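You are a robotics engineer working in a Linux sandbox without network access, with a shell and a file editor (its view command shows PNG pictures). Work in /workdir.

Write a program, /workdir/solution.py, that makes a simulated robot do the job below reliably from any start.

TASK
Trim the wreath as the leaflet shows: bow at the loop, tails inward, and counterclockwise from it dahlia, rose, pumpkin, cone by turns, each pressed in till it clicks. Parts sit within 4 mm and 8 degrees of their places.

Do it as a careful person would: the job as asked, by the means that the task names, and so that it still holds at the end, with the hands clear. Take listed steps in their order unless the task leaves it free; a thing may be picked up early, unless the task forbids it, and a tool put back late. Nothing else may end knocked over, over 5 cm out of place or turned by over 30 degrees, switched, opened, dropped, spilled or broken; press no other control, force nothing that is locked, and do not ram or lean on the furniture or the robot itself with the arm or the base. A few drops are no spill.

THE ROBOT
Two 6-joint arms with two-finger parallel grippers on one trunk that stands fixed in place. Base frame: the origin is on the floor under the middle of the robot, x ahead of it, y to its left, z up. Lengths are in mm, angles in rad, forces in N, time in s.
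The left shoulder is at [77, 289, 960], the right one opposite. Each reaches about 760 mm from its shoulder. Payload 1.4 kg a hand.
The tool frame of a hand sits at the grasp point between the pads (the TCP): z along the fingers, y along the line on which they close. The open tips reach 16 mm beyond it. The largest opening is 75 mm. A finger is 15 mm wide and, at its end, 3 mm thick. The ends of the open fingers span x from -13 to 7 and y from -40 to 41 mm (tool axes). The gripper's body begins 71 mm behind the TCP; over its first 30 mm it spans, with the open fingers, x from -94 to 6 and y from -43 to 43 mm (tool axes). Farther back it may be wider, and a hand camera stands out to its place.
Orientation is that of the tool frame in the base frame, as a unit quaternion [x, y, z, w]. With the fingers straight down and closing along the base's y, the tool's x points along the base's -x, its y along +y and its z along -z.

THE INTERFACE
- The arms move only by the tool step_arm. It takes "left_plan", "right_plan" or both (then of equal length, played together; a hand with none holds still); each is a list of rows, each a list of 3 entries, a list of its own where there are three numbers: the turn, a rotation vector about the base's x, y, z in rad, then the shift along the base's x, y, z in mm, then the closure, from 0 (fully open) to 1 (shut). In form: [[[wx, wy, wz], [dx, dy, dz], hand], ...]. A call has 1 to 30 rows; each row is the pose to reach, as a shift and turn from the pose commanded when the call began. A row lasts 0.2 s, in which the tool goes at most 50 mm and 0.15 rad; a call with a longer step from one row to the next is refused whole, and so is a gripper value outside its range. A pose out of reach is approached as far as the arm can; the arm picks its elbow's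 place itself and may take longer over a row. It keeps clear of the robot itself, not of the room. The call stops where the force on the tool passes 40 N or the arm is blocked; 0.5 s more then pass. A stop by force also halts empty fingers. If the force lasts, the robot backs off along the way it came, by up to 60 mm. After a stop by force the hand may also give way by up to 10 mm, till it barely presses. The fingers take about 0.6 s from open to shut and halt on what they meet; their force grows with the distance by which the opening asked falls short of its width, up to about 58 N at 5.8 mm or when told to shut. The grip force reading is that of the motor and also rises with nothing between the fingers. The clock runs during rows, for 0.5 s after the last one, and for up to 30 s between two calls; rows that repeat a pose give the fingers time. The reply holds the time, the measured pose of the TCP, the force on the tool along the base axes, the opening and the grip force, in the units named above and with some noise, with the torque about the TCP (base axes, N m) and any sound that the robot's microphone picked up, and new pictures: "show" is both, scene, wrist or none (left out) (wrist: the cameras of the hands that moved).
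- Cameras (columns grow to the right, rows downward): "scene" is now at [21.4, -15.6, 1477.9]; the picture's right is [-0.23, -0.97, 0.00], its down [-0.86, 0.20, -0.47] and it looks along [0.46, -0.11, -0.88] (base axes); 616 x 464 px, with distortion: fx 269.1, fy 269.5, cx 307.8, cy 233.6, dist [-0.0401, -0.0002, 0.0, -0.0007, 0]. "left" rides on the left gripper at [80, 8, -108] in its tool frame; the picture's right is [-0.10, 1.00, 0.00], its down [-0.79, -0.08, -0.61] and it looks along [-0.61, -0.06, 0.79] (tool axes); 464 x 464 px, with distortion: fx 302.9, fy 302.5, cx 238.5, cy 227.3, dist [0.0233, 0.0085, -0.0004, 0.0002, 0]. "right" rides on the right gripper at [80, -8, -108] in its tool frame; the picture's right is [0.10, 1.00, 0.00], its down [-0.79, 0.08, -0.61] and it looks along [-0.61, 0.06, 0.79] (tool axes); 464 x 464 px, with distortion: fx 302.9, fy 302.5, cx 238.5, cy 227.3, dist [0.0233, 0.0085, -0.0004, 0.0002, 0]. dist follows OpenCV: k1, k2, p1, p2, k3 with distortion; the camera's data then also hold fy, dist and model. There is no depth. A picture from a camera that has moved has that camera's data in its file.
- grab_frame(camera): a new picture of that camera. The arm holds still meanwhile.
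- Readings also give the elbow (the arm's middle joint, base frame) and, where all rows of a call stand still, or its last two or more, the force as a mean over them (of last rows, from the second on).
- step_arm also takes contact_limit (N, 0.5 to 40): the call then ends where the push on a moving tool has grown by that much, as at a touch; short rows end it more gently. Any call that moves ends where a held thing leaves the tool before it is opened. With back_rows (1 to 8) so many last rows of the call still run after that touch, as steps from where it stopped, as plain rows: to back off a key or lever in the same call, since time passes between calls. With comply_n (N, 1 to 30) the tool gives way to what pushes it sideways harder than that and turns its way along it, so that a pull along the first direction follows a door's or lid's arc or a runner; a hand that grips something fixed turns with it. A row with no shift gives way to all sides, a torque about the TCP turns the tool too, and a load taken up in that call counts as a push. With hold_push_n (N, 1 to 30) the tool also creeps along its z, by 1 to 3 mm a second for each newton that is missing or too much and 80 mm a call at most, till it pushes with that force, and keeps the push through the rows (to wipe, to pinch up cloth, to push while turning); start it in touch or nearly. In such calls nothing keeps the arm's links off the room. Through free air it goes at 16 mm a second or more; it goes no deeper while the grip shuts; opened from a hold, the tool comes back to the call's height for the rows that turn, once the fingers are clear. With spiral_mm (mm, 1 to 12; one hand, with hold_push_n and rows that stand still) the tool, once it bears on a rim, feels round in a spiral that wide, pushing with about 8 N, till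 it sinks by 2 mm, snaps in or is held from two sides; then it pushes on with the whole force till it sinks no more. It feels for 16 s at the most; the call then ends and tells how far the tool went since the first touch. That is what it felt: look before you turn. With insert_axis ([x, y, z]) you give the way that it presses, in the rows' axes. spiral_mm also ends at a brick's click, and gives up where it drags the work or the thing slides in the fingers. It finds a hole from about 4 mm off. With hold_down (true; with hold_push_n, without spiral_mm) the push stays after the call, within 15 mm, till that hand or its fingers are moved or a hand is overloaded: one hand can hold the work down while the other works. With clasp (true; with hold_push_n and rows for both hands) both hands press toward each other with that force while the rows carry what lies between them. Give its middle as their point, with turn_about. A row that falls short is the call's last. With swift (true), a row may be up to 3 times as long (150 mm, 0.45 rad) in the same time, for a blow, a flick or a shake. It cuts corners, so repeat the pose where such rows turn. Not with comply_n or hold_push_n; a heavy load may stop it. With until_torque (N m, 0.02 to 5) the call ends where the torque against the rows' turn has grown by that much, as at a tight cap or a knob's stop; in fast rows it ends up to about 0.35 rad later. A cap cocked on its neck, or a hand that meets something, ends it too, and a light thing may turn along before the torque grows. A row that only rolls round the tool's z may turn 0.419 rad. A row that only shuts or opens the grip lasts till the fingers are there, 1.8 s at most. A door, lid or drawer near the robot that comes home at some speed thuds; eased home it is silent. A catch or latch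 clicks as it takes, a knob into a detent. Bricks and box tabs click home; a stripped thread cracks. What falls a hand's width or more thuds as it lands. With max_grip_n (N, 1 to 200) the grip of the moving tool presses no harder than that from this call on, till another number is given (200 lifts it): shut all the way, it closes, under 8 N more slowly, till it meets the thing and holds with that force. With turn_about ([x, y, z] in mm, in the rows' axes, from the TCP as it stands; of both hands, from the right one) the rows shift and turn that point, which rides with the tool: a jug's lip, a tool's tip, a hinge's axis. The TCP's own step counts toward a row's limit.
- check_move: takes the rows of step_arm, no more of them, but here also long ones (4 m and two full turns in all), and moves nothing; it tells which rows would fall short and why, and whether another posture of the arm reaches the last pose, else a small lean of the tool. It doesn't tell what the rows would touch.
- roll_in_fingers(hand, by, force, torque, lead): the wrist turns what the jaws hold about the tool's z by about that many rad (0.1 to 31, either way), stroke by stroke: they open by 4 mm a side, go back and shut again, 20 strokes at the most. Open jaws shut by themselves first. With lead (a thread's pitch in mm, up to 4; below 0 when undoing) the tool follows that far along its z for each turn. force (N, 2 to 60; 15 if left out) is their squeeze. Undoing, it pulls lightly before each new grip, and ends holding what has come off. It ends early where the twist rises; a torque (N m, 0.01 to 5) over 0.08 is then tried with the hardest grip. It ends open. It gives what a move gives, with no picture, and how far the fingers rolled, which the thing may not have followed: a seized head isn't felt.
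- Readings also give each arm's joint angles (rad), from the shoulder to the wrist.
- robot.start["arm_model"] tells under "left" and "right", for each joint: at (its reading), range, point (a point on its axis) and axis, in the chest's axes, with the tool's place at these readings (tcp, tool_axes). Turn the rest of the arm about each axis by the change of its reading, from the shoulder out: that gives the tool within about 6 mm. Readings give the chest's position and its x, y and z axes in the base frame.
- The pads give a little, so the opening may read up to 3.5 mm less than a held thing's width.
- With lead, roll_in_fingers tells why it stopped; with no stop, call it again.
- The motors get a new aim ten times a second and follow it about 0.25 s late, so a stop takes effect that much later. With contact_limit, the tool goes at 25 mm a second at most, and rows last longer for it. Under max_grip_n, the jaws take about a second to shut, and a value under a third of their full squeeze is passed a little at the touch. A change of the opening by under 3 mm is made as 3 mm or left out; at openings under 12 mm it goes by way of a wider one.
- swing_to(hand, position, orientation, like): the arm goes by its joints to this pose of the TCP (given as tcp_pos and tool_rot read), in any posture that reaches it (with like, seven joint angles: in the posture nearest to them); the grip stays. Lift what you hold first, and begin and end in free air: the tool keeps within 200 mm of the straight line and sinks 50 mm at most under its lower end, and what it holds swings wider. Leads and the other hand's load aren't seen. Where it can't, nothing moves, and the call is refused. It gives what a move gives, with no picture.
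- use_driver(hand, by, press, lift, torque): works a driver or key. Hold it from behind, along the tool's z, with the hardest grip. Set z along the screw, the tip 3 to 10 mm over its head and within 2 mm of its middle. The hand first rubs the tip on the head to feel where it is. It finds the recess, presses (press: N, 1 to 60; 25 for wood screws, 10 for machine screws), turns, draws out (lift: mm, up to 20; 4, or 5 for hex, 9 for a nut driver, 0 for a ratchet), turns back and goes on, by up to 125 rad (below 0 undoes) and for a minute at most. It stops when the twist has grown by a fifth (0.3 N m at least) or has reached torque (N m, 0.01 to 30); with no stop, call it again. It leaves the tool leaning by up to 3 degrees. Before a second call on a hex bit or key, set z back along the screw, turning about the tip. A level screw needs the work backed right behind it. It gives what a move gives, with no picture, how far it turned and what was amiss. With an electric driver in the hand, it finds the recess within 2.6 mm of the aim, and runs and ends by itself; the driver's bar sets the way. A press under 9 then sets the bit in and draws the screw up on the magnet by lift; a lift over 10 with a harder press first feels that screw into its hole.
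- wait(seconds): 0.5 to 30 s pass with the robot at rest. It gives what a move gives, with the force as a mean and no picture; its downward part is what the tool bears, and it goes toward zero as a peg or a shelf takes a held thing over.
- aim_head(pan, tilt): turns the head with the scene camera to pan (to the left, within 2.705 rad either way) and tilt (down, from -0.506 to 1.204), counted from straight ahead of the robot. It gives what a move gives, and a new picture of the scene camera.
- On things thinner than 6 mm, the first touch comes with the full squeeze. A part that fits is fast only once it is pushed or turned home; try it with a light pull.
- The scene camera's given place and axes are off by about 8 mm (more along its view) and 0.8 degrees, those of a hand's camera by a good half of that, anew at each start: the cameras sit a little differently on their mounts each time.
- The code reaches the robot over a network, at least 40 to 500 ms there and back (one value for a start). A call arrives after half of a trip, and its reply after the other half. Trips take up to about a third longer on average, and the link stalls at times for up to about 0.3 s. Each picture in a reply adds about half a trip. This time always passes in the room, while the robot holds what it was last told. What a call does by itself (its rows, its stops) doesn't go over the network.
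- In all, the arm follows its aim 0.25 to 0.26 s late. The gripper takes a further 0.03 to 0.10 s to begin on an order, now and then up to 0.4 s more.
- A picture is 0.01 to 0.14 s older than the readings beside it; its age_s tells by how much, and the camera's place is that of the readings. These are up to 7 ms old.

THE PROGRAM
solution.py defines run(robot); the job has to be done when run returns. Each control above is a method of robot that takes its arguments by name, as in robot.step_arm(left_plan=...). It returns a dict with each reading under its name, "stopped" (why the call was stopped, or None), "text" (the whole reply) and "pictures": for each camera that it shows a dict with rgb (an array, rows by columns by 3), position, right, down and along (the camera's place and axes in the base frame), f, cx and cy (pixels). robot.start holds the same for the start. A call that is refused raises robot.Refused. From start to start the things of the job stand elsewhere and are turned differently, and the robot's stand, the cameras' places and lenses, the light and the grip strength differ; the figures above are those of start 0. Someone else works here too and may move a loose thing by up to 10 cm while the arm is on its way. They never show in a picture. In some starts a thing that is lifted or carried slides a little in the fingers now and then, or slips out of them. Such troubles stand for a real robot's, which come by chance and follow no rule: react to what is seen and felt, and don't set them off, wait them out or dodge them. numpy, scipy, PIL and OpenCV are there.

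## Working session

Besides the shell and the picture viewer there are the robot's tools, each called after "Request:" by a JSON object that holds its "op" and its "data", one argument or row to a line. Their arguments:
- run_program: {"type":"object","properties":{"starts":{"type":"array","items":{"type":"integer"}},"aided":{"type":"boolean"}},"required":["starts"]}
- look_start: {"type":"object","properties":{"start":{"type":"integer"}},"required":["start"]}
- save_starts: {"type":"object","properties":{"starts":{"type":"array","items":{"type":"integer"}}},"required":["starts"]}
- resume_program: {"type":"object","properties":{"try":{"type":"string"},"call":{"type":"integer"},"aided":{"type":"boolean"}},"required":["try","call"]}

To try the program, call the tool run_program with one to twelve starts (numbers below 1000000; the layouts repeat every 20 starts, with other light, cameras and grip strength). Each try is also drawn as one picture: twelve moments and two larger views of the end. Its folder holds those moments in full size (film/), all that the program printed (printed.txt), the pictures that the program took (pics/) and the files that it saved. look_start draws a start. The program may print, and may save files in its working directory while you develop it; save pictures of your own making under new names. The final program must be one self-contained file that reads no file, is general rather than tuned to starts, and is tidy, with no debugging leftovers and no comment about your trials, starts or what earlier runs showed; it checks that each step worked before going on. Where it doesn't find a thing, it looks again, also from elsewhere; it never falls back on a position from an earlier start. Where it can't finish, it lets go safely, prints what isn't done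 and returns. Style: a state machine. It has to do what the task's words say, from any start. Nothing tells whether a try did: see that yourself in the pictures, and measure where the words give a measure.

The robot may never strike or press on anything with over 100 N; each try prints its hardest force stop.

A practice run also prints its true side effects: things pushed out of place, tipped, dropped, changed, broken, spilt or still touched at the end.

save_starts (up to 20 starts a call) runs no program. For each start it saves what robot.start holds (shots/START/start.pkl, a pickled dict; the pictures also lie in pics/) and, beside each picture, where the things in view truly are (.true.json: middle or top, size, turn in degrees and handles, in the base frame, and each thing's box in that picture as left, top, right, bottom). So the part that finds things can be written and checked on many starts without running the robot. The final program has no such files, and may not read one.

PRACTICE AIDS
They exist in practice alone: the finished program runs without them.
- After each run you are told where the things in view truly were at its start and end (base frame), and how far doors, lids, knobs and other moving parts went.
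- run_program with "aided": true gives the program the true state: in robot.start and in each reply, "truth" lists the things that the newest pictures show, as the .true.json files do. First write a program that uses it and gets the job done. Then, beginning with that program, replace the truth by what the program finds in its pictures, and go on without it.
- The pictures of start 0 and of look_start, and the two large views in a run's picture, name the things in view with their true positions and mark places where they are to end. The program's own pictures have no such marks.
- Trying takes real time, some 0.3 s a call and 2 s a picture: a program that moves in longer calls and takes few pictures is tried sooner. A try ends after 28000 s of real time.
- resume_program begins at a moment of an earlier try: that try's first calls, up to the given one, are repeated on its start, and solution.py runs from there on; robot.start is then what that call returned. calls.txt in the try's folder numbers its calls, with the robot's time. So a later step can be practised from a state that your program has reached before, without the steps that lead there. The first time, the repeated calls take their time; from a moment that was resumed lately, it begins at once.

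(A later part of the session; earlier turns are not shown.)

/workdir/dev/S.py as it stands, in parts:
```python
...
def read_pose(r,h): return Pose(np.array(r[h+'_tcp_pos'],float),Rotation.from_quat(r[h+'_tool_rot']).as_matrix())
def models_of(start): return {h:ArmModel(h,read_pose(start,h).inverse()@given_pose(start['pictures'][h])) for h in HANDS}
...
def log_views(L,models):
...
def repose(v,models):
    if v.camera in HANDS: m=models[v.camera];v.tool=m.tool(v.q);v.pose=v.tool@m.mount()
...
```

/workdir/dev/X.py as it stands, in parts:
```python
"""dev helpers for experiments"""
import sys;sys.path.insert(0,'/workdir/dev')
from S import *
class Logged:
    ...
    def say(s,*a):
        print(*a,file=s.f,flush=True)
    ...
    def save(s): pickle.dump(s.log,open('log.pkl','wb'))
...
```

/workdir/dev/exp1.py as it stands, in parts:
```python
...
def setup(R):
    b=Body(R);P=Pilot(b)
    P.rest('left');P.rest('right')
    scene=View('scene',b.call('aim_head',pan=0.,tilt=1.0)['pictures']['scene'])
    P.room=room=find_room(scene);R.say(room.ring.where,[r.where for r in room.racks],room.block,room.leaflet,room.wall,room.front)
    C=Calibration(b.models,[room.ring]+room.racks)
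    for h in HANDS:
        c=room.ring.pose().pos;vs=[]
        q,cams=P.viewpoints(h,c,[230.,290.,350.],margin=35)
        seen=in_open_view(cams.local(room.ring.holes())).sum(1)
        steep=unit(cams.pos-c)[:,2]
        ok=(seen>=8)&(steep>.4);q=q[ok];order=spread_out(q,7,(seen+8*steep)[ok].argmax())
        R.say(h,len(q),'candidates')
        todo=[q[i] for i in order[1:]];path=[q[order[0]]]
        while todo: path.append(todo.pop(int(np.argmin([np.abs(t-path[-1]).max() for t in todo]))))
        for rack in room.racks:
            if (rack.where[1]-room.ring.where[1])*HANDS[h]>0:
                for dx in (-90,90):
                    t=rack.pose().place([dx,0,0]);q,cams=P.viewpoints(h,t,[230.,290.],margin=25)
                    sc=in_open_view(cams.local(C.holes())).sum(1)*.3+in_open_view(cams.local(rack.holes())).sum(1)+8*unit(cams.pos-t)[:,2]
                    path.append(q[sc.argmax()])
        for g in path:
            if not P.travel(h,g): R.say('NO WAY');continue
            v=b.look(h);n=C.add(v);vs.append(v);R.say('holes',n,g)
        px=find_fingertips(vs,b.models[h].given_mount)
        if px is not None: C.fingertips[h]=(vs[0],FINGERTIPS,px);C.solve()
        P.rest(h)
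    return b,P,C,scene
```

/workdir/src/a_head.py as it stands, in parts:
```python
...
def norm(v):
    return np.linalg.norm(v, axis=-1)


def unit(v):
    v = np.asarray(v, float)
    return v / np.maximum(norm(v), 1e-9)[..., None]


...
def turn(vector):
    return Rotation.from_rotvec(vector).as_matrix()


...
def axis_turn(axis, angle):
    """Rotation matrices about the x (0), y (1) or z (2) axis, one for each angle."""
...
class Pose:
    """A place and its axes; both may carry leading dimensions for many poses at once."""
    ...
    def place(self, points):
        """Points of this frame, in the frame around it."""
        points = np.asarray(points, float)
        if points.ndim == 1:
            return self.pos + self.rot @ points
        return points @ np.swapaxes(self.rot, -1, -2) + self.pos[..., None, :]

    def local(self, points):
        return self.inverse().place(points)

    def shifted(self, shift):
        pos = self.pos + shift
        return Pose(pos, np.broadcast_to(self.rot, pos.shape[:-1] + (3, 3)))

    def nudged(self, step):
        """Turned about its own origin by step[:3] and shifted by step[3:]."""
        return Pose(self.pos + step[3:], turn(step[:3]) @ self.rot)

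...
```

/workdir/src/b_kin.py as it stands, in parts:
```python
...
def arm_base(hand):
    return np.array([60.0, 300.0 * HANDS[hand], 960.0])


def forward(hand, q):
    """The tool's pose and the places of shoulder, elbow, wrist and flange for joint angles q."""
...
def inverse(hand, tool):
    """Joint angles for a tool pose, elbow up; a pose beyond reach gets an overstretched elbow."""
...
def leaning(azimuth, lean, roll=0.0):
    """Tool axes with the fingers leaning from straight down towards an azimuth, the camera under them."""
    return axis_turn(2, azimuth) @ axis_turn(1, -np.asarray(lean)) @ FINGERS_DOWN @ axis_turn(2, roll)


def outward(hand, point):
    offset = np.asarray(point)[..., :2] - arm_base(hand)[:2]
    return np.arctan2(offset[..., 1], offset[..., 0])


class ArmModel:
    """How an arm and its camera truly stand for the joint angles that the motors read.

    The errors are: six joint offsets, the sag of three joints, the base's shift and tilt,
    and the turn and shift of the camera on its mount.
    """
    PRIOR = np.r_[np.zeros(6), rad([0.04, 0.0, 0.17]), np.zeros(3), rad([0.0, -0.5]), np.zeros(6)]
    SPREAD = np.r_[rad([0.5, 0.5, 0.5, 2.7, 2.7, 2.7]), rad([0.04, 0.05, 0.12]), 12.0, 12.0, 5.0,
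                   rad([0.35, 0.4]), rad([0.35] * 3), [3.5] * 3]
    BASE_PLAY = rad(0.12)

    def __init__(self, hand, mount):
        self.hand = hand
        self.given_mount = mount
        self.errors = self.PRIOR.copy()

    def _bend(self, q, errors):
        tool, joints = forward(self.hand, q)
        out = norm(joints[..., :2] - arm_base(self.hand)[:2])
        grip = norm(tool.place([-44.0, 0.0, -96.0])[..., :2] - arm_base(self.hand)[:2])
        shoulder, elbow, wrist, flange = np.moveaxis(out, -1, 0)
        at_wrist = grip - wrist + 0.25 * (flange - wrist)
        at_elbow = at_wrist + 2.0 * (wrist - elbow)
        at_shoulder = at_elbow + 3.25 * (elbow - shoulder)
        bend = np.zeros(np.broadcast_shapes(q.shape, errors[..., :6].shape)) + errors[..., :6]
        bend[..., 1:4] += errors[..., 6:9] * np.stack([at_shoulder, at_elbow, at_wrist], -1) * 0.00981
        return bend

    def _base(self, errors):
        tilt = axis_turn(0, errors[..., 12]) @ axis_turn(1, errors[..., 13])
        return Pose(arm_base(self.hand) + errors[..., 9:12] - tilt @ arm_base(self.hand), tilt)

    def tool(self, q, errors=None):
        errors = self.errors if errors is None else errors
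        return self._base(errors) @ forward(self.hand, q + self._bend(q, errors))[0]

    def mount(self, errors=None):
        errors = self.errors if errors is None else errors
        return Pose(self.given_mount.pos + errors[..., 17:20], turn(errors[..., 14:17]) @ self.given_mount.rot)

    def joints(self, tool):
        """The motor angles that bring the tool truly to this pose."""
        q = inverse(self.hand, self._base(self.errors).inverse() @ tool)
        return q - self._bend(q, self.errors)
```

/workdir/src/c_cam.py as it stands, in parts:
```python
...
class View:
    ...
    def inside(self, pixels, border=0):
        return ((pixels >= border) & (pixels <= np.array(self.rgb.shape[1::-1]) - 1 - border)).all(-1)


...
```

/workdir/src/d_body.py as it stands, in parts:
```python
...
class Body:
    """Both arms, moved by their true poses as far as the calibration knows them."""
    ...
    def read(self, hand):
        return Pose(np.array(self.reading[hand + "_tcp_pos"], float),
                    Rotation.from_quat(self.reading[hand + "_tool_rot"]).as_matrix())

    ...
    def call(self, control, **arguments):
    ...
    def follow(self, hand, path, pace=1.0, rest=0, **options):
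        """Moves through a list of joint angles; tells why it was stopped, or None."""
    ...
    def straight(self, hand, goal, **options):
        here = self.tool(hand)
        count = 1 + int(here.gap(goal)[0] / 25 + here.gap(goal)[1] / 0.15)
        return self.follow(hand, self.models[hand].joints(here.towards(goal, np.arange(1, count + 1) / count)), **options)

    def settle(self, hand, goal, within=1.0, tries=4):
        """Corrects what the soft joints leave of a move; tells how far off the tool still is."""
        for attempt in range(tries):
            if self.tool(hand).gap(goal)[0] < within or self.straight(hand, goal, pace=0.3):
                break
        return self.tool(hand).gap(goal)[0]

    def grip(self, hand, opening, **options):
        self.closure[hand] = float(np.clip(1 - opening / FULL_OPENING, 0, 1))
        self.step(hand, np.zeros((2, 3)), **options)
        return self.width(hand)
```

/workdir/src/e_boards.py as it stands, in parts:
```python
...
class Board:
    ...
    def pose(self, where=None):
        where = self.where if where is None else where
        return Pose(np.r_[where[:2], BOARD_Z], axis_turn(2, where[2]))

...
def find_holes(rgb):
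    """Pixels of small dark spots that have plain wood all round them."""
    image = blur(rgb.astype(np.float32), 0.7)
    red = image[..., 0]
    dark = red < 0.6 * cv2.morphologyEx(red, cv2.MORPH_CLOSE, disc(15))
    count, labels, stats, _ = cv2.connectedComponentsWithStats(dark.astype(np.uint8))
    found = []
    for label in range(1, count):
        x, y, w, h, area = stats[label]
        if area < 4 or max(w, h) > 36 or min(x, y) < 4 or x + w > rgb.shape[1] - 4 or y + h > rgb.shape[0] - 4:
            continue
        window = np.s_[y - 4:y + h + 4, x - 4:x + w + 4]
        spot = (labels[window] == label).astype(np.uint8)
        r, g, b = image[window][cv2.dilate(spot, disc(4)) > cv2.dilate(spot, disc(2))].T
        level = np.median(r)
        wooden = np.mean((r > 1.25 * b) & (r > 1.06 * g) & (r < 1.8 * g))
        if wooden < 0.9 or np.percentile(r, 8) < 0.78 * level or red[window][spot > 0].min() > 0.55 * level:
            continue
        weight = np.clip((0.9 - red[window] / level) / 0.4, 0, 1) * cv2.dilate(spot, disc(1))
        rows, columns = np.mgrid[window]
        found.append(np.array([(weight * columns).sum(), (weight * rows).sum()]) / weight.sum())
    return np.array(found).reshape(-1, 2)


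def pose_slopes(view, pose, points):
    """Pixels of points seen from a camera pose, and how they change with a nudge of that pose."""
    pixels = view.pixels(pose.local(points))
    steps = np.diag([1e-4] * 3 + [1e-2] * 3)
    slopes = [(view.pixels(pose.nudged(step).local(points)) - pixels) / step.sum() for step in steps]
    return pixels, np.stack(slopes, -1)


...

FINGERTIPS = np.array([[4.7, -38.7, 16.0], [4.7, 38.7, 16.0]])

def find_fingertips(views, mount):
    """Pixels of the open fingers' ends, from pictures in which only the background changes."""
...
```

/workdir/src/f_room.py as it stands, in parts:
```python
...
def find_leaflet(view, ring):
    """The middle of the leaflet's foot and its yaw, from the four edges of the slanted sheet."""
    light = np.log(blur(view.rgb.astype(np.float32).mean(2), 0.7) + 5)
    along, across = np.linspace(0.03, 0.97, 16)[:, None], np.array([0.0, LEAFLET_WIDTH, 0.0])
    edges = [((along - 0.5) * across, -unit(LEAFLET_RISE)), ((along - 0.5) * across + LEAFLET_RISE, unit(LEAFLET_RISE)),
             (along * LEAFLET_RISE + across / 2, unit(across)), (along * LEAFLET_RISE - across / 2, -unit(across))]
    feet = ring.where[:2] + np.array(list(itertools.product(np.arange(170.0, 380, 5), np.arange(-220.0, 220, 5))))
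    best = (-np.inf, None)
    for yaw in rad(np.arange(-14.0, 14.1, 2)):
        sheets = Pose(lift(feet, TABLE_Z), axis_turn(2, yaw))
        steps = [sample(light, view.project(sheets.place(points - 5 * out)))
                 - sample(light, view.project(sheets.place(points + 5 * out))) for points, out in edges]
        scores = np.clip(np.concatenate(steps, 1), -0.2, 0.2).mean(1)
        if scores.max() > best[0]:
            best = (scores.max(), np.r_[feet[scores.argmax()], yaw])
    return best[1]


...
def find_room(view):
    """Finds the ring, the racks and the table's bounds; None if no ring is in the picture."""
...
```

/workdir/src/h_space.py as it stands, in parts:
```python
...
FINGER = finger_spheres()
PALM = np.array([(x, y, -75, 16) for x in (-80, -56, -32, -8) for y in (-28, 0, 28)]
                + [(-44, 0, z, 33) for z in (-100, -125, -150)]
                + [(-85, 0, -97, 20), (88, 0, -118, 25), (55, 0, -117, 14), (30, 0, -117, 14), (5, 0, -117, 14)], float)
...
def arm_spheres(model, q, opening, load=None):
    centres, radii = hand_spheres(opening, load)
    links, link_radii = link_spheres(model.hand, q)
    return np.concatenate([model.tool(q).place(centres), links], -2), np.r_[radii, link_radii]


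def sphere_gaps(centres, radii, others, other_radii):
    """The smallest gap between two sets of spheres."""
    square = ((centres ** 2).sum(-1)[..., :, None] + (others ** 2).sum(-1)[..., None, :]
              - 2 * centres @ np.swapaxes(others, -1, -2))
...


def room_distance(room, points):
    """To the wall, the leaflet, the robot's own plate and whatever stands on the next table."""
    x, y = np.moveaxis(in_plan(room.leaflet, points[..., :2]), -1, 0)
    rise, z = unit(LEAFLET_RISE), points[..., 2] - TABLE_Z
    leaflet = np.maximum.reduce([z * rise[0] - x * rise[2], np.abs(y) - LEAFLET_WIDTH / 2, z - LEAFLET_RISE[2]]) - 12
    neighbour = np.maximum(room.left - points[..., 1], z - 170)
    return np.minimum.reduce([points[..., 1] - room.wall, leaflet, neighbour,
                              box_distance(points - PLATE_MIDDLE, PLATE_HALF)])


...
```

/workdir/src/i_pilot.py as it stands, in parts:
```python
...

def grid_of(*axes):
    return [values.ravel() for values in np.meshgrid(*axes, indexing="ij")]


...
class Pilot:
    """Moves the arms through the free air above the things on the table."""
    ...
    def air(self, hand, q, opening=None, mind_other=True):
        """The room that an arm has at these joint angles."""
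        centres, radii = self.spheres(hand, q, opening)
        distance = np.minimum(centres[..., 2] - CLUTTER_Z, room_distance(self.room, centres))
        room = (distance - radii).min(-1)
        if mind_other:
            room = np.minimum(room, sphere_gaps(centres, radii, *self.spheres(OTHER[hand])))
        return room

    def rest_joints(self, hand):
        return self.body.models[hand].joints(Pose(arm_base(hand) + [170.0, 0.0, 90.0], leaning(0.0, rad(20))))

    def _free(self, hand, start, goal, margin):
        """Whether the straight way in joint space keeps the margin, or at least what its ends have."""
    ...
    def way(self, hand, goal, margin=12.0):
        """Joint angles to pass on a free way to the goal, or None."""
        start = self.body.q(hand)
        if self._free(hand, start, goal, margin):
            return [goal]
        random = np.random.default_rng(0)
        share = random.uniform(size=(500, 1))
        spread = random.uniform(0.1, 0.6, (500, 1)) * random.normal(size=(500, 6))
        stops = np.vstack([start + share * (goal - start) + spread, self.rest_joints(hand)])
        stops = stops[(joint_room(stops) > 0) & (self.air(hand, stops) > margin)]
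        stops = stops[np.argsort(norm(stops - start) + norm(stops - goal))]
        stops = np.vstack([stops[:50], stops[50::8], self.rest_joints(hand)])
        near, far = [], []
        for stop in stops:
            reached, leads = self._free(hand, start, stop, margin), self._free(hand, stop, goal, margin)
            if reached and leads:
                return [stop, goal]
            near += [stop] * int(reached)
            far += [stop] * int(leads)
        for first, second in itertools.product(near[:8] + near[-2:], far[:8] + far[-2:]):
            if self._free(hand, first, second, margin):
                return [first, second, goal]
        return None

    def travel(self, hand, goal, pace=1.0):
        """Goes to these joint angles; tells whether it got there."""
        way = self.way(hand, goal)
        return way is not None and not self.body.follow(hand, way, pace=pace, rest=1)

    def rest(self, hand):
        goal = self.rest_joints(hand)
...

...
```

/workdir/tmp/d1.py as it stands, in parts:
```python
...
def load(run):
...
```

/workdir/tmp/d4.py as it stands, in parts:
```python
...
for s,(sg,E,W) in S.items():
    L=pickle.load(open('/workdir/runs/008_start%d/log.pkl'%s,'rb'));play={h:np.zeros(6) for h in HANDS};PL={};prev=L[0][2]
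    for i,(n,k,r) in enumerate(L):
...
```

```bash
cd /workdir && python3 - <<'EOF'
s=open('src/b_kin.py').read()
s=s[:s.index('class ArmModel')]+'''class ArmModel:
    """How an arm and its camera truly stand for the joint angles that the motors read.

    The errors are: six joint offsets, the base's shift and tilt, the sag of four joints,
    the play of two wrist joints, and the turn and shift of the camera on its mount.
    """
    PRIOR = np.r_[np.zeros(9), rad([0.0, -0.5, 0.025, 0.0, 0.2, 0.4, 0.11, 0.13]), np.zeros(6)]
    SPREAD = np.r_[rad([0.5, 0.5, 0.5, 2.7, 2.7, 2.7]), 12.0, 12.0, 5.0,
                   rad([0.35, 0.4, 0.03, 0.04, 0.15, 0.25, 0.06, 0.07]), rad([0.35] * 3), [4.0] * 3]
    BASE_PLAY = rad(0.1)

    def __init__(self, hand, mount):
        self.hand = hand
        self.given_mount = mount
        self.errors = self.PRIOR.copy()

    def _bend(self, q, errors):
        tool, joints = forward(self.hand, q)
        weight = tool.place([-36.0, 0.0, -96.0])
        radial = unit(joints[..., 0, :] - arm_base(self.hand))
        shoulder, elbow, wrist, flange = np.moveaxis((joints * radial[..., None, :]).sum(-1), -1, 0)
        at_wrist = (weight * radial).sum(-1) - wrist + 0.25 * (flange - wrist)
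        at_elbow = at_wrist + 2.0 * (wrist - elbow)
        at_shoulder = at_elbow + 3.25 * (elbow - shoulder)
        sway_axis = HANDS[self.hand] * np.cross(unit(joints[..., 3, :] - joints[..., 2, :]), np.cross(UP, radial))
        at_flange = (np.cross(UP, weight - joints[..., 3, :]) * sway_axis).sum(-1)
        torques = np.stack([at_shoulder, at_elbow, at_wrist, at_flange], -1) * 0.00981
        bend = np.zeros(np.broadcast_shapes(q.shape, errors[..., :6].shape)) + errors[..., :6]
        bend[..., 1:5] += errors[..., 11:15] * torques
        bend[..., 3:5] += errors[..., 15:17] * np.tanh(torques[..., 2:] / 0.1)
        return bend

    def _base(self, errors):
        tilt = axis_turn(0, errors[..., 9]) @ axis_turn(1, errors[..., 10])
        return Pose(arm_base(self.hand) + errors[..., 6:9] - tilt @ arm_base(self.hand), tilt)

    def tool(self, q, errors=None):
        errors = self.errors if errors is None else errors
        return self._base(errors) @ forward(self.hand, q + self._bend(q, errors))[0]

    def mount(self, errors=None):
        errors = self.errors if errors is None else errors
        return Pose(self.given_mount.pos + errors[..., 20:], turn(errors[..., 17:20]) @ self.given_mount.rot)

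    def joints(self, tool):
        """The motor angles that bring the tool truly to this pose."""
        q = inverse(self.hand, self._base(self.errors).inverse() @ tool)
        return q - self._bend(q - self._bend(q, self.errors), self.errors)
'''
open('src/b_kin.py','w').write(s)
s=open('src/e_boards.py').read()
s=s[:s.index('def pose_slopes')]+'''def pair_up(spots, expected, slopes):
    """Pairs spots with expected pixels that may be off together, by slopes @ unit noise.

    Returns the evidence over the best rival pairing, the spots' and the pixels' indices.
    """
    count = len(expected)
    flat = slopes.reshape(2 * count, -1)
    start = flat @ flat.T + np.diag(0.35 ** 2 + 0.03 ** 2 * (flat ** 2).sum(1))

    def evidence(mean, cover):
        blocks = cover.reshape(count, 2, count, 2)[np.arange(count), :, np.arange(count)] + 1e-6 * np.eye(2)
        miss = spots[:, None] - mean.reshape(-1, 2)
        square = np.einsum("sni,nij,snj->sn", miss, np.linalg.inv(blocks), miss)
        return np.where(square < 16, 10.0 - 0.5 * np.log(np.linalg.det(blocks)) - square / 2, -np.inf)

    found = {frozenset(): 0.0}
    for seed in map(tuple, np.argwhere(evidence(expected, start) > -6)):
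        if any(seed in pairs for pairs in found):
            continue
        mean, cover, pairs, total = expected.ravel(), start, [], 0.0
        gains, pair = evidence(mean, cover), seed
        while not pairs or gains[pair] > 0:
            total += gains[pair]
            pairs.append(pair)
            rows = slice(2 * pair[1], 2 * pair[1] + 2)
            gain = cover[:, rows] @ np.linalg.inv(cover[rows, rows])
            mean, cover = mean + gain @ (spots[pair[0]] - mean[rows]), cover - gain @ cover[rows]
            gains = evidence(mean, cover)
            gains[[spot for spot, _ in pairs]] = gains[:, [hole for _, hole in pairs]] = -np.inf
            pair = np.unravel_index(gains.argmax(), gains.shape)
        found[frozenset(pairs)] = total
    best = max(found, key=found.get)
    rival = max(total for pairs, total in found.items() if not pairs & best)
    return (found[best] - rival, *np.array(sorted(best), int).reshape(-1, 2).T)


class Calibration:
    """Fits the errors of both arms and the boards' places to the holes and fingertips seen."""
    WOBBLE = rad([0.06, 0.06, 0.06, 0.09, 0.12, 0.09])
    BOARD_SPREAD = [9.0, 9.0, rad(1.5)]

    def __init__(self, models, boards):
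        self.models = models
        self.boards = boards
        size = len(ArmModel.PRIOR)
        self.slots = {hand: np.arange(size) + size * i for i, hand in enumerate(HANDS)}
        self.board_slots = 2 * size + np.arange(3 * len(boards))
        self.mean = self._state()
        self.prior = self.doubt = np.diag(np.r_[ArmModel.SPREAD, ArmModel.SPREAD, self.BOARD_SPREAD * len(boards)] ** 2)
        self.sightings = []

    def _state(self):
        return np.concatenate([self.models[hand].errors for hand in HANDS] + [board.where for board in self.boards])

    def holes(self, nudge=0.0):
        places = (self._state()[self.board_slots] + nudge).reshape(-1, 3)
        return np.concatenate([board.holes(where) for board, where in zip(self.boards, places)])

    def _expect(self, view, fingertips=False):
        """Pixels of all holes (or the fingertips), and their slopes by the state and by this pose's wobble."""
        model = self.models[view.camera]
        steps = model.SPREAD * 1e-3
        errors = model.errors + np.vstack([np.zeros(len(steps)), np.diag(steps)])
        cameras = model.mount(errors) if fingertips else model.tool(view.q, errors) @ model.mount(errors)
        seen = view.pixels(cameras.local(FINGERTIPS if fingertips else self.holes()))
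        slopes = np.zeros(seen.shape[1:] + self.mean.shape)
        slopes[..., self.slots[view.camera]] = np.moveaxis(seen[1:] - seen[0], 0, -1) / steps
        if not fingertips:
            for slot, nudge in zip(self.board_slots, 1e-4 * np.eye(len(self.board_slots))):
                slopes[..., slot] = (view.pixels(cameras[0].local(self.holes(nudge))) - seen[0]) / 1e-4
        return seen[0], slopes, slopes[..., self.slots[view.camera][:6]] * self.WOBBLE

    def match(self, view):
        """The indices of the holes that a hand's picture surely shows, and their pixels."""
        spots = find_holes(view.rgb)
        expected, slopes, wobble = self._expect(view)
        near = np.flatnonzero(view.inside(expected, -60))
        if len(spots) and len(near):
            spread = np.concatenate([slopes @ np.linalg.cholesky(self.doubt), 1.5 * wobble], -1)
            evidence, mine, theirs = pair_up(spots, expected[near], 1.3 * spread[near])
            if evidence > 12:
                return near[theirs], spots[mine]
        return np.zeros(0, int), np.zeros((0, 2))

    def add(self, view):
        """Takes in a hand's picture and gives it the best pose; tells which holes it showed."""
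        indices, pixels = self.match(view)
        if len(indices):
            self.sightings.append((view, indices, pixels, False))
            self.solve()
        model, q = self.models[view.camera], view.q
        view.tool = model.tool(q)
        if len(indices):
            expected, _, wobble = self._expect(view)
            wobble = 2.0 * wobble[indices].reshape(-1, 6)
            miss = (pixels - expected[indices]).ravel()
            q = q + 2.0 * self.WOBBLE * np.linalg.solve(wobble.T @ wobble + 0.3 ** 2 * np.eye(6), wobble.T @ miss)
        view.pose = model.tool(q) @ model.mount()
        return indices

    def add_fingertips(self, views):
        pixels = find_fingertips(views, self.models[views[0].camera].mount())
        if pixels is not None:
            self.sightings.append((views[0], [0, 1], pixels, True))
            self.solve()
        return pixels is not None

    def solve(self):
        for step in range(2):
            normal = np.linalg.inv(self.prior)
            pull = normal @ (self.mean - self._state())
            for view, indices, pixels, fingertips in self.sightings:
                expected, slopes, wobble = (a[indices].reshape(2 * len(indices), -1) for a in self._expect(view, fingertips))
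                noise = (0.7 if fingertips else 0.3) ** 2 * np.eye(len(wobble)) + wobble @ wobble.T
                white = np.linalg.inv(np.linalg.cholesky(noise))
                miss, slopes = white @ (pixels.ravel() - expected[:, 0]), white @ slopes
                trust = 1 / (1 + (miss / 4) ** 2) if step else np.ones(len(miss))
                normal += slopes.T @ (slopes * trust[:, None])
                pull += slopes.T @ (miss * trust)
            self.doubt = np.linalg.inv(normal)
            state = self._state() + self.doubt @ pull
            for hand in HANDS:
                self.models[hand].errors = state[self.slots[hand]]
            for board, where in zip(self.boards, state[self.board_slots].reshape(-1, 3)):
                board.where = where

    def digest(self):
        """Folds the pictures so far into the prior; the boards may creep a little from here on."""
        self.doubt[self.board_slots, self.board_slots] += np.array([0.4, 0.4, rad(0.15)] * len(self.boards)) ** 2
        self.mean, self.prior, self.sightings = self._state(), self.doubt, []

    def relocate(self, board, where):
        """A board has been moved and is now about there."""
        self.digest()
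        slots = self.board_slots.reshape(-1, 3)[[other is board for other in self.boards]][0]
        self.doubt[slots, slots] += np.square(self.BOARD_SPREAD)
        board.where = self.mean[slots] = where


'''+s[s.index('FINGERTIPS = '):]
s=s.replace('''    return np.array(found)
''','''    span, expected = np.diff(found, axis=0)[0], np.diff(views[0].pixels(mount.local(FINGERTIPS)), axis=0)[0]
    return np.array(found) if norm(span - expected) < 0.09 * norm(expected) else None
''') if s.endswith('    return np.array(found)\n') else 1/0
open('src/e_boards.py','w').write(s)
s=open('src/f_room.py').read()
s=s.replace("rad(np.arange(-14.0, 14.1, 2))","rad(np.arange(-22.0, 22.1, 2))")
open('src/f_room.py','w').write(s)
EOF
cat > tmp/d7.py <<'EOF'
from d1 import *
for s in (0,3,4,7,13):
    L=pickle.load(open('/workdir/runs/008_start%d/log.pkl'%s,'rb'));M=models_of(L[0][2]);V=log_views(L,M)
    room=find_room([v for v in V if v.camera=='scene'][1]);C=Calibration(M,[room.ring]+room.racks)
    V=[v for v in V if v.camera in HANDS and v.call>3];out={h:[] for h in HANDS};t=time.time()
    for i,v in enumerate(V):
        repose(v,M);p0=v.tool;ns=len(find_holes(v.rgb));idx=C.add(v);p1=v.pose@M[v.camera].mount().inverse()
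        if ns: out[v.camera].append('%d/%d:%.1f'%(len(idx),ns,p0.gap(p1)[0]))
        if i in (8,17): out[v.camera].append('F%d|'%C.add_fingertips(V[i-8:i+1]))
        if i>=17: C.digest()
    print(s,round(time.time()-t),[r.where*[1,1,57.3] for r in C.boards])
    for h in HANDS: print('  ',' '.join(out[h]));print('     ',np.degrees(M[h].errors[:6]),M[h].errors[6:9],np.degrees(M[h].errors[9:20]),M[h].errors[20:],np.sqrt(np.diag(C.doubt))[C.slots[h]][20:])
    pickle.dump(({h:(M[h].errors,M[h].given_mount.pos,M[h].given_mount.rot) for h in HANDS},[x.where for x in C.boards],None),open('/workdir/runs/008_start%d/cal.pkl'%s,'wb'))
EOF
python3 tmp/d7.py
```

```text
0 7 [array([405.42, -75.57,  -0.29]), array([392.57, 199.56,  -0.3 ]), array([ 392.08, -350.76,   -0.25])]
   15/16:11.6 6/6:6.3 9/9:0.6 4/4:3.3 7/8:1.0 11/11:0.7 15/15:1.8 4/4:2.5 4/4:2.3 F1| 8/8:0.9 4/4:0.5 2/3:0.1 3/3:0.6 7/7:1.2 0/1:0.0 4/4:0.7 6/7:0.7 6/6:0.5 2/2:0.5 0/1:0.0 2/3:1.1 2/2:0.9 3/5:0.1 3/3:0.2 0/1:0.0
      [-0.69  0.32 -0.32 -1.11 -3.3   3.72] [-9.32 13.14 -2.56] [-0.16 -0.99  0.04  0.    0.32  0.68  0.16  0.15  0.56 -0.18  0.09] [-2.11  4.92  2.42] [0.2  0.44 0.35]
   15/15:6.8 10/10:2.3 14/14:1.2 7/7:2.6 12/12:0.5 15/15:0.6 11/12:0.5 15/16:0.8 13/14:0.4 F1| 4/4:0.4 3/3:0.6 7/8:0.4 7/7:0.4 2/2:0.5 4/4:0.7 3/4:0.9 2/2:1.6 3/3:1.2 2/2:0.5
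      [-0.18  0.27  0.28  2.77  0.02 -0.72] [ 9.32  5.71 -3.77] [ 0.43 -0.99  0.04  0.02  0.3   0.42  0.14  0.14 -0.52 -0.33 -0.3 ] [-0.91  2.9  -0.17] [0.17 0.46 0.31]
3 8 [array([413.64,  22.85,  -0.  ]), array([399.69, 299.09,   0.07]), array([ 398.32, -251.16,   -0.05])]
   12/13:4.9 10/10:3.4 5/7:4.2 8/8:1.8 13/13:0.9 5/7:1.8 11/11:0.5 5/6:0.8 5/5:0.6 F1| 7/7:0.7 4/4:1.0 3/3:0.2 11/11:0.2 3/3:0.4 0/3:0.0 7/7:0.5 6/6:0.5 2/2:0.4 4/4:0.9 5/5:0.3 2/2:0.2 0/1:0.0 2/2:0.5 3/4:0.7
      [-0.15  0.55  0.17 -1.64 -1.3   2.97] [-0.45  9.34 -1.95] [-0.28 -1.22  0.03  0.01  0.26  0.25  0.09  0.13  0.23  0.54  0.21] [4.07 2.21 0.35] [0.19 0.48 0.33]
   18/18:8.7 13/14:3.5 13/13:4.2 10/10:1.6 12/12:1.0 15/16:0.6 13/13:0.6 12/15:1.9 12/13:2.4 F1| 3/4:0.5 3/4:1.1 6/8:1.0 2/3:0.6 0/1:0.0 7/9:0.5 11/12:0.6 4/5:0.7 0/1:0.0 0/1:0.0 0/2:0.0 2/5:0.2 3/7:0.4 3/6:1.1 0/1:0.0 0/1:0.0 2/7:0.4 2/2:0.6 4/4:0.5
      [-0.03  0.75 -0.19  0.08  0.16  0.41] [ 2.72  3.14 -0.95] [ 0.24 -0.96  0.04 -0.    0.33  0.47  0.16  0.11  0.48  0.15 -0.34] [ 1.1  -0.08  7.71] [0.17 0.45 0.3 ]
4 8 [array([469.35, -35.91,   8.76]), array([450.92, 237.14,   0.37]), array([ 453.51, -312.41,    0.48])]
   16/16:19.9 12/12:4.1 11/11:1.4 8/8:3.7 15/15:3.1 13/13:1.8 8/8:0.9 6/6:0.4 8/8:1.3 F1| 0/1:0.0 2/2:0.5 3/3:0.6 3/3:0.6 2/2:0.4 5/5:0.5 0/1:0.0 9/12:0.6 2/3:0.3 0/4:0.0 0/1:0.0 0/1:0.0 0/1:0.0
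      [ 0.35  1.15 -0.34  3.6   2.27  0.48] [ 18.83 -10.91  -6.15] [-0.22 -1.45  0.02 -0.01  0.28  0.46  0.12  0.16 -0.24 -0.22  0.01] [-6.15 -1.28  5.04] [0.16 0.42 0.34]
   14/14:10.8 15/15:1.3 6/6:3.3 9/10:1.8 9/9:0.7 13/13:0.5 8/8:0.6 5/6:1.9 8/9:2.4 F1| 4/6:0.8 0/1:0.0 0/1:0.0 2/2:0.5 0/1:0.0 0/2:0.0 4/5:0.6 5/6:1.1 0/2:0.0 0/1:0.0 0/2:0.0 0/1:0.0 0/2:0.0 2/3:0.7 0/2:0.0 2/4:0.3 0/2:0.0 0/4:0.0
      [ 0.32  0.82  0.12 -1.16 -0.27  0.18] [  4.29 -11.97   0.03] [ 0.3  -1.02  0.02 -0.01  0.33  0.48  0.1   0.15  0.12  0.44 -0.12] [-2.04 -4.72  5.26] [0.22 0.44 0.36]
7 7 [array([489.37,  69.74,   0.48]), array([497.04, 339.14,   0.22]), array([ 498.37, -209.34,    0.38])]
   16/17:9.9 11/12:2.2 5/5:4.3 6/6:1.4 9/9:1.9 11/11:0.9 11/11:0.3 6/6:2.5 8/8:1.3 F1| 6/6:0.4 3/3:0.5 2/2:0.4 3/4:0.6 3/4:0.7 4/5:0.6 2/2:0.7 7/7:1.0 3/3:0.9 0/8:0.0 2/3:0.8 0/2:0.0 0/5:0.0 0/1:0.0
      [-0.02  0.96  0.2   0.04  0.23  0.47] [ 2.88 -5.39  0.32] [-0.3  -1.19  0.03 -0.    0.26  0.45  0.12  0.13 -0.01 -0.02 -0.02] [-1.92  1.5   8.34] [0.19 0.44 0.34]
   16/16:13.9 14/15:2.0 12/12:3.6 12/12:0.7 14/14:0.8 12/12:0.8 13/13:0.5 11/11:1.9 10/10:1.7 F1| 7/9:0.3 9/9:0.6 7/9:0.6 5/5:0.6 7/8:0.4 5/6:0.8 6/7:0.2 5/6:0.6 14/14:0.7 8/9:0.9 12/12:0.6 0/1:0.0 0/1:0.0 2/2:0.2
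      [-0.43  0.49  0.21  1.86 -1.76 -0.68] [12.88 -9.23 -2.76] [ 0.41 -0.72  0.03  0.    0.25  0.51  0.12  0.14  0.15  0.14 -0.34] [ 4.1  -1.31 -2.51] [0.17 0.48 0.32]
13 8 [array([513.83, -32.8 ,  -0.32]), array([501.37, 240.64,  -0.33]), array([ 499.04, -308.59,   -0.34])]
   16/16:9.0 11/11:6.5 12/12:3.8 8/9:0.6 15/15:1.5 10/10:0.5 7/7:0.9 6/6:1.2 8/8:1.3 F1| 7/7:1.1 4/6:0.4 0/1:0.0 2/4:0.4 2/4:0.1 6/6:0.3 7/7:0.2 2/2:0.8 4/4:0.8 6/7:0.6 2/3:0.4 10/10:0.6 0/1:0.0 5/5:0.1
      [-0.11  0.6  -0.08  3.83 -1.3   2.56] [21.76  2.58 -4.42] [-0.41 -0.98  0.04  0.02  0.35  0.52  0.13  0.14 -0.17  0.03  0.27] [-1.69 -3.07  3.01] [0.17 0.45 0.32]
   16/16:10.4 16/16:4.4 11/12:7.4 15/15:2.6 14/14:1.1 13/13:0.9 13/13:1.2 15/15:1.4 16/16:1.0 F1| 6/13:0.6 9/9:0.6 9/9:0.6 0/2:0.0 2/3:1.7 0/1:0.0 3/4:1.0 4/5:0.8 11/11:0.8 8/8:1.0 0/1:0.0 0/1:0.0 2/2:0.4 0/1:0.0
      [ 0.37  0.59  0.45 -1.95  2.16 -1.32] [-3.01  0.04 -0.3 ] [ 0.41 -1.49  0.04  0.02  0.34  0.59  0.15  0.16  0.2  -0.43 -0.09] [-8.52 -5.42  3.16] [0.17 0.41 0.34]
```

```bash
cd /workdir && python3 - <<'EOF'
s=open('src/b_kin.py').read()
s=s.replace("PRIOR = np.r_[np.zeros(9), rad([0.0, -0.5, 0.025, 0.0, 0.2, 0.4, 0.11, 0.13]), np.zeros(6)]","PRIOR = np.r_[0.0, rad(0.55), np.zeros(7), rad([0.0, -1.05, 0.03, 0.0, 0.3, 0.48, 0.13, 0.14]), np.zeros(6)]")
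s=s.replace("rad([0.35, 0.4, 0.03, 0.04, 0.15, 0.25, 0.06, 0.07]), rad([0.35] * 3), [4.0] * 3]","rad([0.4, 0.4, 0.02, 0.03, 0.1, 0.2, 0.04, 0.05]), rad([0.35] * 3), [5.0] * 3]")
open('src/b_kin.py','w').write(s)
s=open('src/i_pilot.py').read()
s=s.replace('''        room = (distance - radii).min(-1)
''','''        room = np.minimum((distance - radii).min(-1), own_arm_gap(hand, q, centres, radii))
''')
s=s.replace('''    def rest_joints(self, hand):
        return self.body.models[hand].joints(Pose(arm_base(hand) + [170.0, 0.0, 90.0], leaning(0.0, rad(20))))

''','')
s=s.replace("self.rest_joints(hand)","REST")
s=s.replace('''        way = self.way(hand, goal)
        return way is not None and not self.body.follow(hand, way, pace=pace, rest=1)
''','''        for attempt in range(2):
            way = self.way(hand, goal)
            if way is None or self.body.follow(hand, way, pace=pace, rest=1):
                return False
            if np.abs(self.body.q(hand) - goal).max() < 0.045:
                return True
        return False
''')
s=s.replace('''        goal = REST
        if np.abs(self.body.q(hand) - goal).max() < 0.05:
            return True
        return self.travel(hand, goal) if self.room else not self.body.follow(hand, [goal])
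''','''        if np.abs(self.body.q(hand) - REST).max() < 0.06:
            return True
        return self.travel(hand, REST) if self.room else not self.body.follow(hand, [REST])
''')
s=s.replace('''def grid_of(''','''REST = np.array([0.0, -0.25, 1.65, 0.2, np.pi / 2, 0.0])


def grid_of(''')
open('src/i_pilot.py','w').write(s)
s=open('src/h_space.py').read()
s=s.replace('''def room_distance''','''def own_arm_gap(hand, q, centres, radii):
    """Between the hand's spheres and the foot and upper link of its own arm."""
    shoulder, elbow = np.moveaxis(forward(hand, q)[1], -2, 0)[:2]
    links = np.stack([shoulder - 60 * UP, shoulder, shoulder + (elbow - shoulder) / 3], -2)
    return sphere_gaps(centres, radii, links, np.array([72.0, 72.0, 60.0]))


def room_distance''')
open('src/h_space.py','w').write(s)
EOF
cat > solution.py <<'EOF'
import sys; sys.path.insert(0,'/workdir/dev')
from X import *
exec(open('/workdir/dev/exp1.py').read().replace("""        px=find_fingertips(vs,b.models[h].given_mount)
        if px is not None: C.fingertips[h]=(vs[0],FINGERTIPS,px);C.solve()""","        R.say('tips',C.add_fingertips(vs))"))
def run(robot):
    R=Logged(robot)
    try:
        b,P,C,scene=setup(R);C.digest()
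        R.say('CALIBRATED',len(R.log)-1)
        pickle.dump((b.models,C,P.room,b.play),open('state.pkl','wb'))
        room=P.room
        for h,k,lean,roll in (('right',[60,0],10,0),('right',[-40,0],40,40),('left',[-80,0],0,0)):
            rack=room.racks[h=='right'];p=rack.pose().place(k+[0]);rot=leaning(outward(h,p),rad(lean),rad(roll));G=Pose(p-rot[:,2]*16+[0,0,8],rot)
            b.grip(h,0);P.travel(h,b.models[h].joints(G.shifted([0,0,90])));b.straight(h,G,pace=.5);b.settle(h,G)
            R.say('PUSH',len(R.log))
            for i in range(6):
                b.step(h,[[0,0,-4],[0,0,-8],[0,0,-8],[0,0,-8]])
            for i in range(3): b.step(h,[[0,0,8],[0,0,16],[0,0,16],[0,0,16]])
            b.straight(h,G.shifted([0,0,90]));b.grip(h,75);P.rest(h)
        # two hands
        L=Pose(np.array([400.,0,950]),leaning(rad(-70),rad(60)));P.travel('left',b.models['left'].joints(L))
        G=Pose(np.array([400.,-160,950]),leaning(rad(80),rad(75),rad(90)));P.travel('right',b.models['right'].joints(G))
        r=b.call('check_move',right_plan=[[[0,0,0],[0,10.*i,0],0.] for i in range(1,19)]);R.say(r['text'])
    finally: R.save()
EOF
```

```text
(no output)
```

Request:
{"op": "run_program", "data": {
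  "starts": [7],
  "aided": true
}}

```text
start 7: the program crashed; ended at 8 s after 3 calls; force stops 0; side effects: none; picture: runs/009_start7/film.png
truly, at the start (base frame, mm): wreath ring middle [508.0, 75.0, 749.0], turned -90.0 degrees; dahlia pick middle [486.0, -315.0, 754.0], turned -126.0 degrees; rose pick middle [496.0, 464.0, 764.0], turned 158.0 degrees; pumpkin pick middle [510.0, -114.0, 758.0], turned 20.0 degrees; cone pick middle [357.0, 449.0, 761.0], turned 153.0 degrees; dahlia pick middle [707.0, 362.0, 762.0], turned 65.0 degrees; rose pick middle [737.0, 446.0, 764.0], turned 131.0 degrees; pumpkin pick middle [430.0, -321.0, 758.0], turned 54.0 degrees; cone pick middle [375.0, -165.0, 781.0], turned -90.0 degrees; dahlia pick middle [616.0, -246.0, 768.0], turned -90.0 degrees; rose pick middle [538.0, 306.0, 770.0], turned -90.0 degrees; pumpkin pick middle [375.0, 305.0, 776.0], turned -90.0 degrees; cone pick middle [615.0, 385.0, 781.0], turned -90.0 degrees; dahlia pick middle [376.0, -246.0, 768.0], turned -90.0 degrees; rose pick middle [458.0, 306.0, 770.0], turned -90.0 degrees; cone pick middle [744.0, -201.0, 762.0], turned -157.0 degrees
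truly, at the end (base frame, mm): wreath ring middle [508.0, 75.0, 749.0], turned -90.0 degrees; dahlia pick middle [486.0, -315.0, 754.0], turned -126.0 degrees; rose pick middle [496.0, 464.0, 764.0], turned 158.0 degrees; pumpkin pick middle [510.0, -114.0, 758.0], turned 20.0 degrees; cone pick middle [357.0, 449.0, 761.0], turned 153.0 degrees; dahlia pick middle [707.0, 362.0, 762.0], turned 65.0 degrees; rose pick middle [737.0, 446.0, 764.0], turned 131.0 degrees; pumpkin pick middle [430.0, -321.0, 758.0], turned 54.0 degrees; cone pick middle [375.0, -165.0, 781.0], turned -90.0 degrees; dahlia pick middle [616.0, -246.0, 768.0], turned -90.0 degrees; rose pick middle [538.0, 306.0, 770.0], turned -90.0 degrees; pumpkin pick middle [375.0, 305.0, 776.0], turned -90.0 degrees; cone pick middle [615.0, 385.0, 781.0], turned -90.0 degrees; dahlia pick middle [376.0, -246.0, 768.0], turned -90.0 degrees; rose pick middle [458.0, 306.0, 770.0], turned -90.0 degrees; pumpkin pick middle [756.0, -313.0, 758.0], turned -47.0 degrees
Traceback (most recent call last):
  File "solution.py", line 8, in run
    b,P,C,scene=setup(R);C.digest()
                ~~~~~^^^
  File "<string>", line 19, in setup
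ValueError: attempt to get argmax of an empty sequence
```

```bash
cd /workdir && python3 - <<'EOF'
s=open('src/h_space.py').read()
s=s.replace('''    """Between the hand's spheres and the foot and upper link of its own arm."""''','''    """Between the palm, as part of an arm's spheres, and the foot and upper link of that arm."""
    palm = slice(2 * len(FINGER), 2 * len(FINGER) + len(PALM))''')
s=s.replace("sphere_gaps(centres, radii, links, np.array([72.0, 72.0, 60.0]))","sphere_gaps(centres[..., palm, :], radii[palm], links, np.array([72.0, 72.0, 60.0]))")
open('src/h_space.py','w').write(s)
EOF
python3 - <<'EOF'
import sys;sys.path.insert(0,'/workdir/tmp')
from d1 import *
L,M,V,room,T,_=load('008_start3')
class F: start=L[0][2]
b=Body(F);b.models=M;P=Pilot(b);P.room=room
n,k,r=L[49];P0=read_pose(L[48][2] if 'left_tcp_pos' in L[48][2] else L[47][2],'left')
for row in k['left_plan']:
    q=inverse('left',P0.nudged(np.r_[row[0],row[1]]));c,rr=arm_spheres(M['left'],q,75);print(q,own_arm_gap('left',q,c,rr).round(),(room_distance(room,c)-rr).min().round())
print(P.air('left',REST,mind_other=False),P.air('right',REST,mind_other=False))
EOF
```

```text
[-0.24 -0.06  2.36  1.04  1.55  1.  ] 53.0 24.0
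[-0.26 -0.07  2.37  1.03  1.51  0.86] 49.0 20.0
[-0.28 -0.08  2.38  1.02  1.47  0.72] 40.0 18.0
[-0.3  -0.09  2.39  1.01  1.43  0.58] 23.0 16.0
[-0.31 -0.1   2.4   1.    1.39  0.44] 7.0 14.0
[-0.33 -0.12  2.41  0.99  1.35  0.3 ] -9.0 14.0
[-0.35 -0.13  2.42  0.98  1.31  0.16] -23.0 15.0
[-0.37 -0.14  2.44  0.96  1.27  0.02] -35.0 17.0
[-0.38 -0.15  2.45  0.95  1.23 -0.11] -43.0 20.0
[-0.4  -0.16  2.46  0.94  1.19 -0.25] -45.0 24.0
[-0.42 -0.17  2.47  0.93  1.16 -0.39] -40.0 29.0
[-0.44 -0.18  2.48  0.92  1.12 -0.52] -30.0 34.0
[-0.45 -0.19  2.49  0.91  1.08 -0.66] -17.0 31.0
[-0.45 -0.19  2.49  0.91  1.08 -0.66] -17.0 31.0
143.89643966580525 96.0
```

Request:
{"op": "run_program", "data": {
  "starts": [7]
}}

```text
start 7: the program crashed; ended at 179 s after 96 calls; force stops 1, the hardest at 41 N; side effects: none; picture: runs/010_start7/film.png
truly, at the start (base frame, mm): wreath ring middle [508.0, 75.0, 749.0], turned -90.0 degrees; dahlia pick middle [486.0, -315.0, 754.0], turned -126.0 degrees; rose pick middle [496.0, 464.0, 764.0], turned 158.0 degrees; pumpkin pick middle [510.0, -114.0, 758.0], turned 20.0 degrees; cone pick middle [357.0, 449.0, 761.0], turned 153.0 degrees; dahlia pick middle [707.0, 362.0, 762.0], turned 65.0 degrees; rose pick middle [737.0, 446.0, 764.0], turned 131.0 degrees; pumpkin pick middle [430.0, -321.0, 758.0], turned 54.0 degrees; cone pick middle [375.0, -165.0, 781.0], turned -90.0 degrees; dahlia pick middle [616.0, -246.0, 768.0], turned -90.0 degrees; rose pick middle [538.0, 306.0, 770.0], turned -90.0 degrees; pumpkin pick middle [375.0, 305.0, 776.0], turned -90.0 degrees; cone pick middle [615.0, 385.0, 781.0], turned -90.0 degrees; dahlia pick middle [376.0, -246.0, 768.0], turned -90.0 degrees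; rose pick middle [458.0, 306.0, 770.0], turned -90.0 degrees; cone pick middle [744.0, -201.0, 762.0], turned -157.0 degrees
truly, at the end (base frame, mm): wreath ring middle [508.0, 75.0, 749.0], turned -90.0 degrees; dahlia pick middle [486.0, -315.0, 754.0], turned -126.0 degrees; rose pick middle [496.0, 464.0, 764.0], turned 158.0 degrees; pumpkin pick middle [510.0, -114.0, 758.0], turned 20.0 degrees; cone pick middle [357.0, 449.0, 761.0], turned 153.0 degrees; dahlia pick middle [707.0, 362.0, 762.0], turned 65.0 degrees; rose pick middle [737.0, 446.0, 764.0], turned 131.0 degrees; pumpkin pick middle [430.0, -321.0, 758.0], turned 54.0 degrees; cone pick middle [375.0, -165.0, 781.0], turned -90.0 degrees; dahlia pick middle [616.0, -246.0, 768.0], turned -90.0 degrees; rose pick middle [538.0, 306.0, 770.0], turned -90.0 degrees; pumpkin pick middle [375.0, 305.0, 776.0], turned -90.0 degrees; cone pick middle [615.0, 385.0, 781.0], turned -90.0 degrees; dahlia pick middle [376.0, -246.0, 768.0], turned -90.0 degrees; rose pick middle [458.0, 306.0, 770.0], turned -90.0 degrees; pumpkin pick middle [756.0, -313.0, 758.0], turned -47.0 degrees
Traceback (most recent call last):
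  File "solution.py", line 23, in run
    r=b.call('check_move',right_plan=[[[0,0,0],[0,10.*i,0],0.] for i in range(1,19)]);R.say(r['text'])
  File "/workdir/src/d_body.py", line 36, in call
    reply = getattr(self.robot, control)(**arguments)
  File "/workdir/dev/X.py", line 15, in f
    s.say(' #%d'%(len(s.log)-1),name,h,{a:b for a,b in k.items() if 'plan' not in a},*([len(k[h+'_plan']),np.round(k[h+'_plan'][-1][1],1),'->',r[h+'_tcp_pos'],'F',r[h+'_wrist_force'],'w',r[h+'_width'],r[h+'_grasp_force']] if h else []),'t',r.get('clock'),extra)
                                                                                                                                               ~^^^^^^^^^^^^^^
KeyError: 'right_tcp_pos'
```

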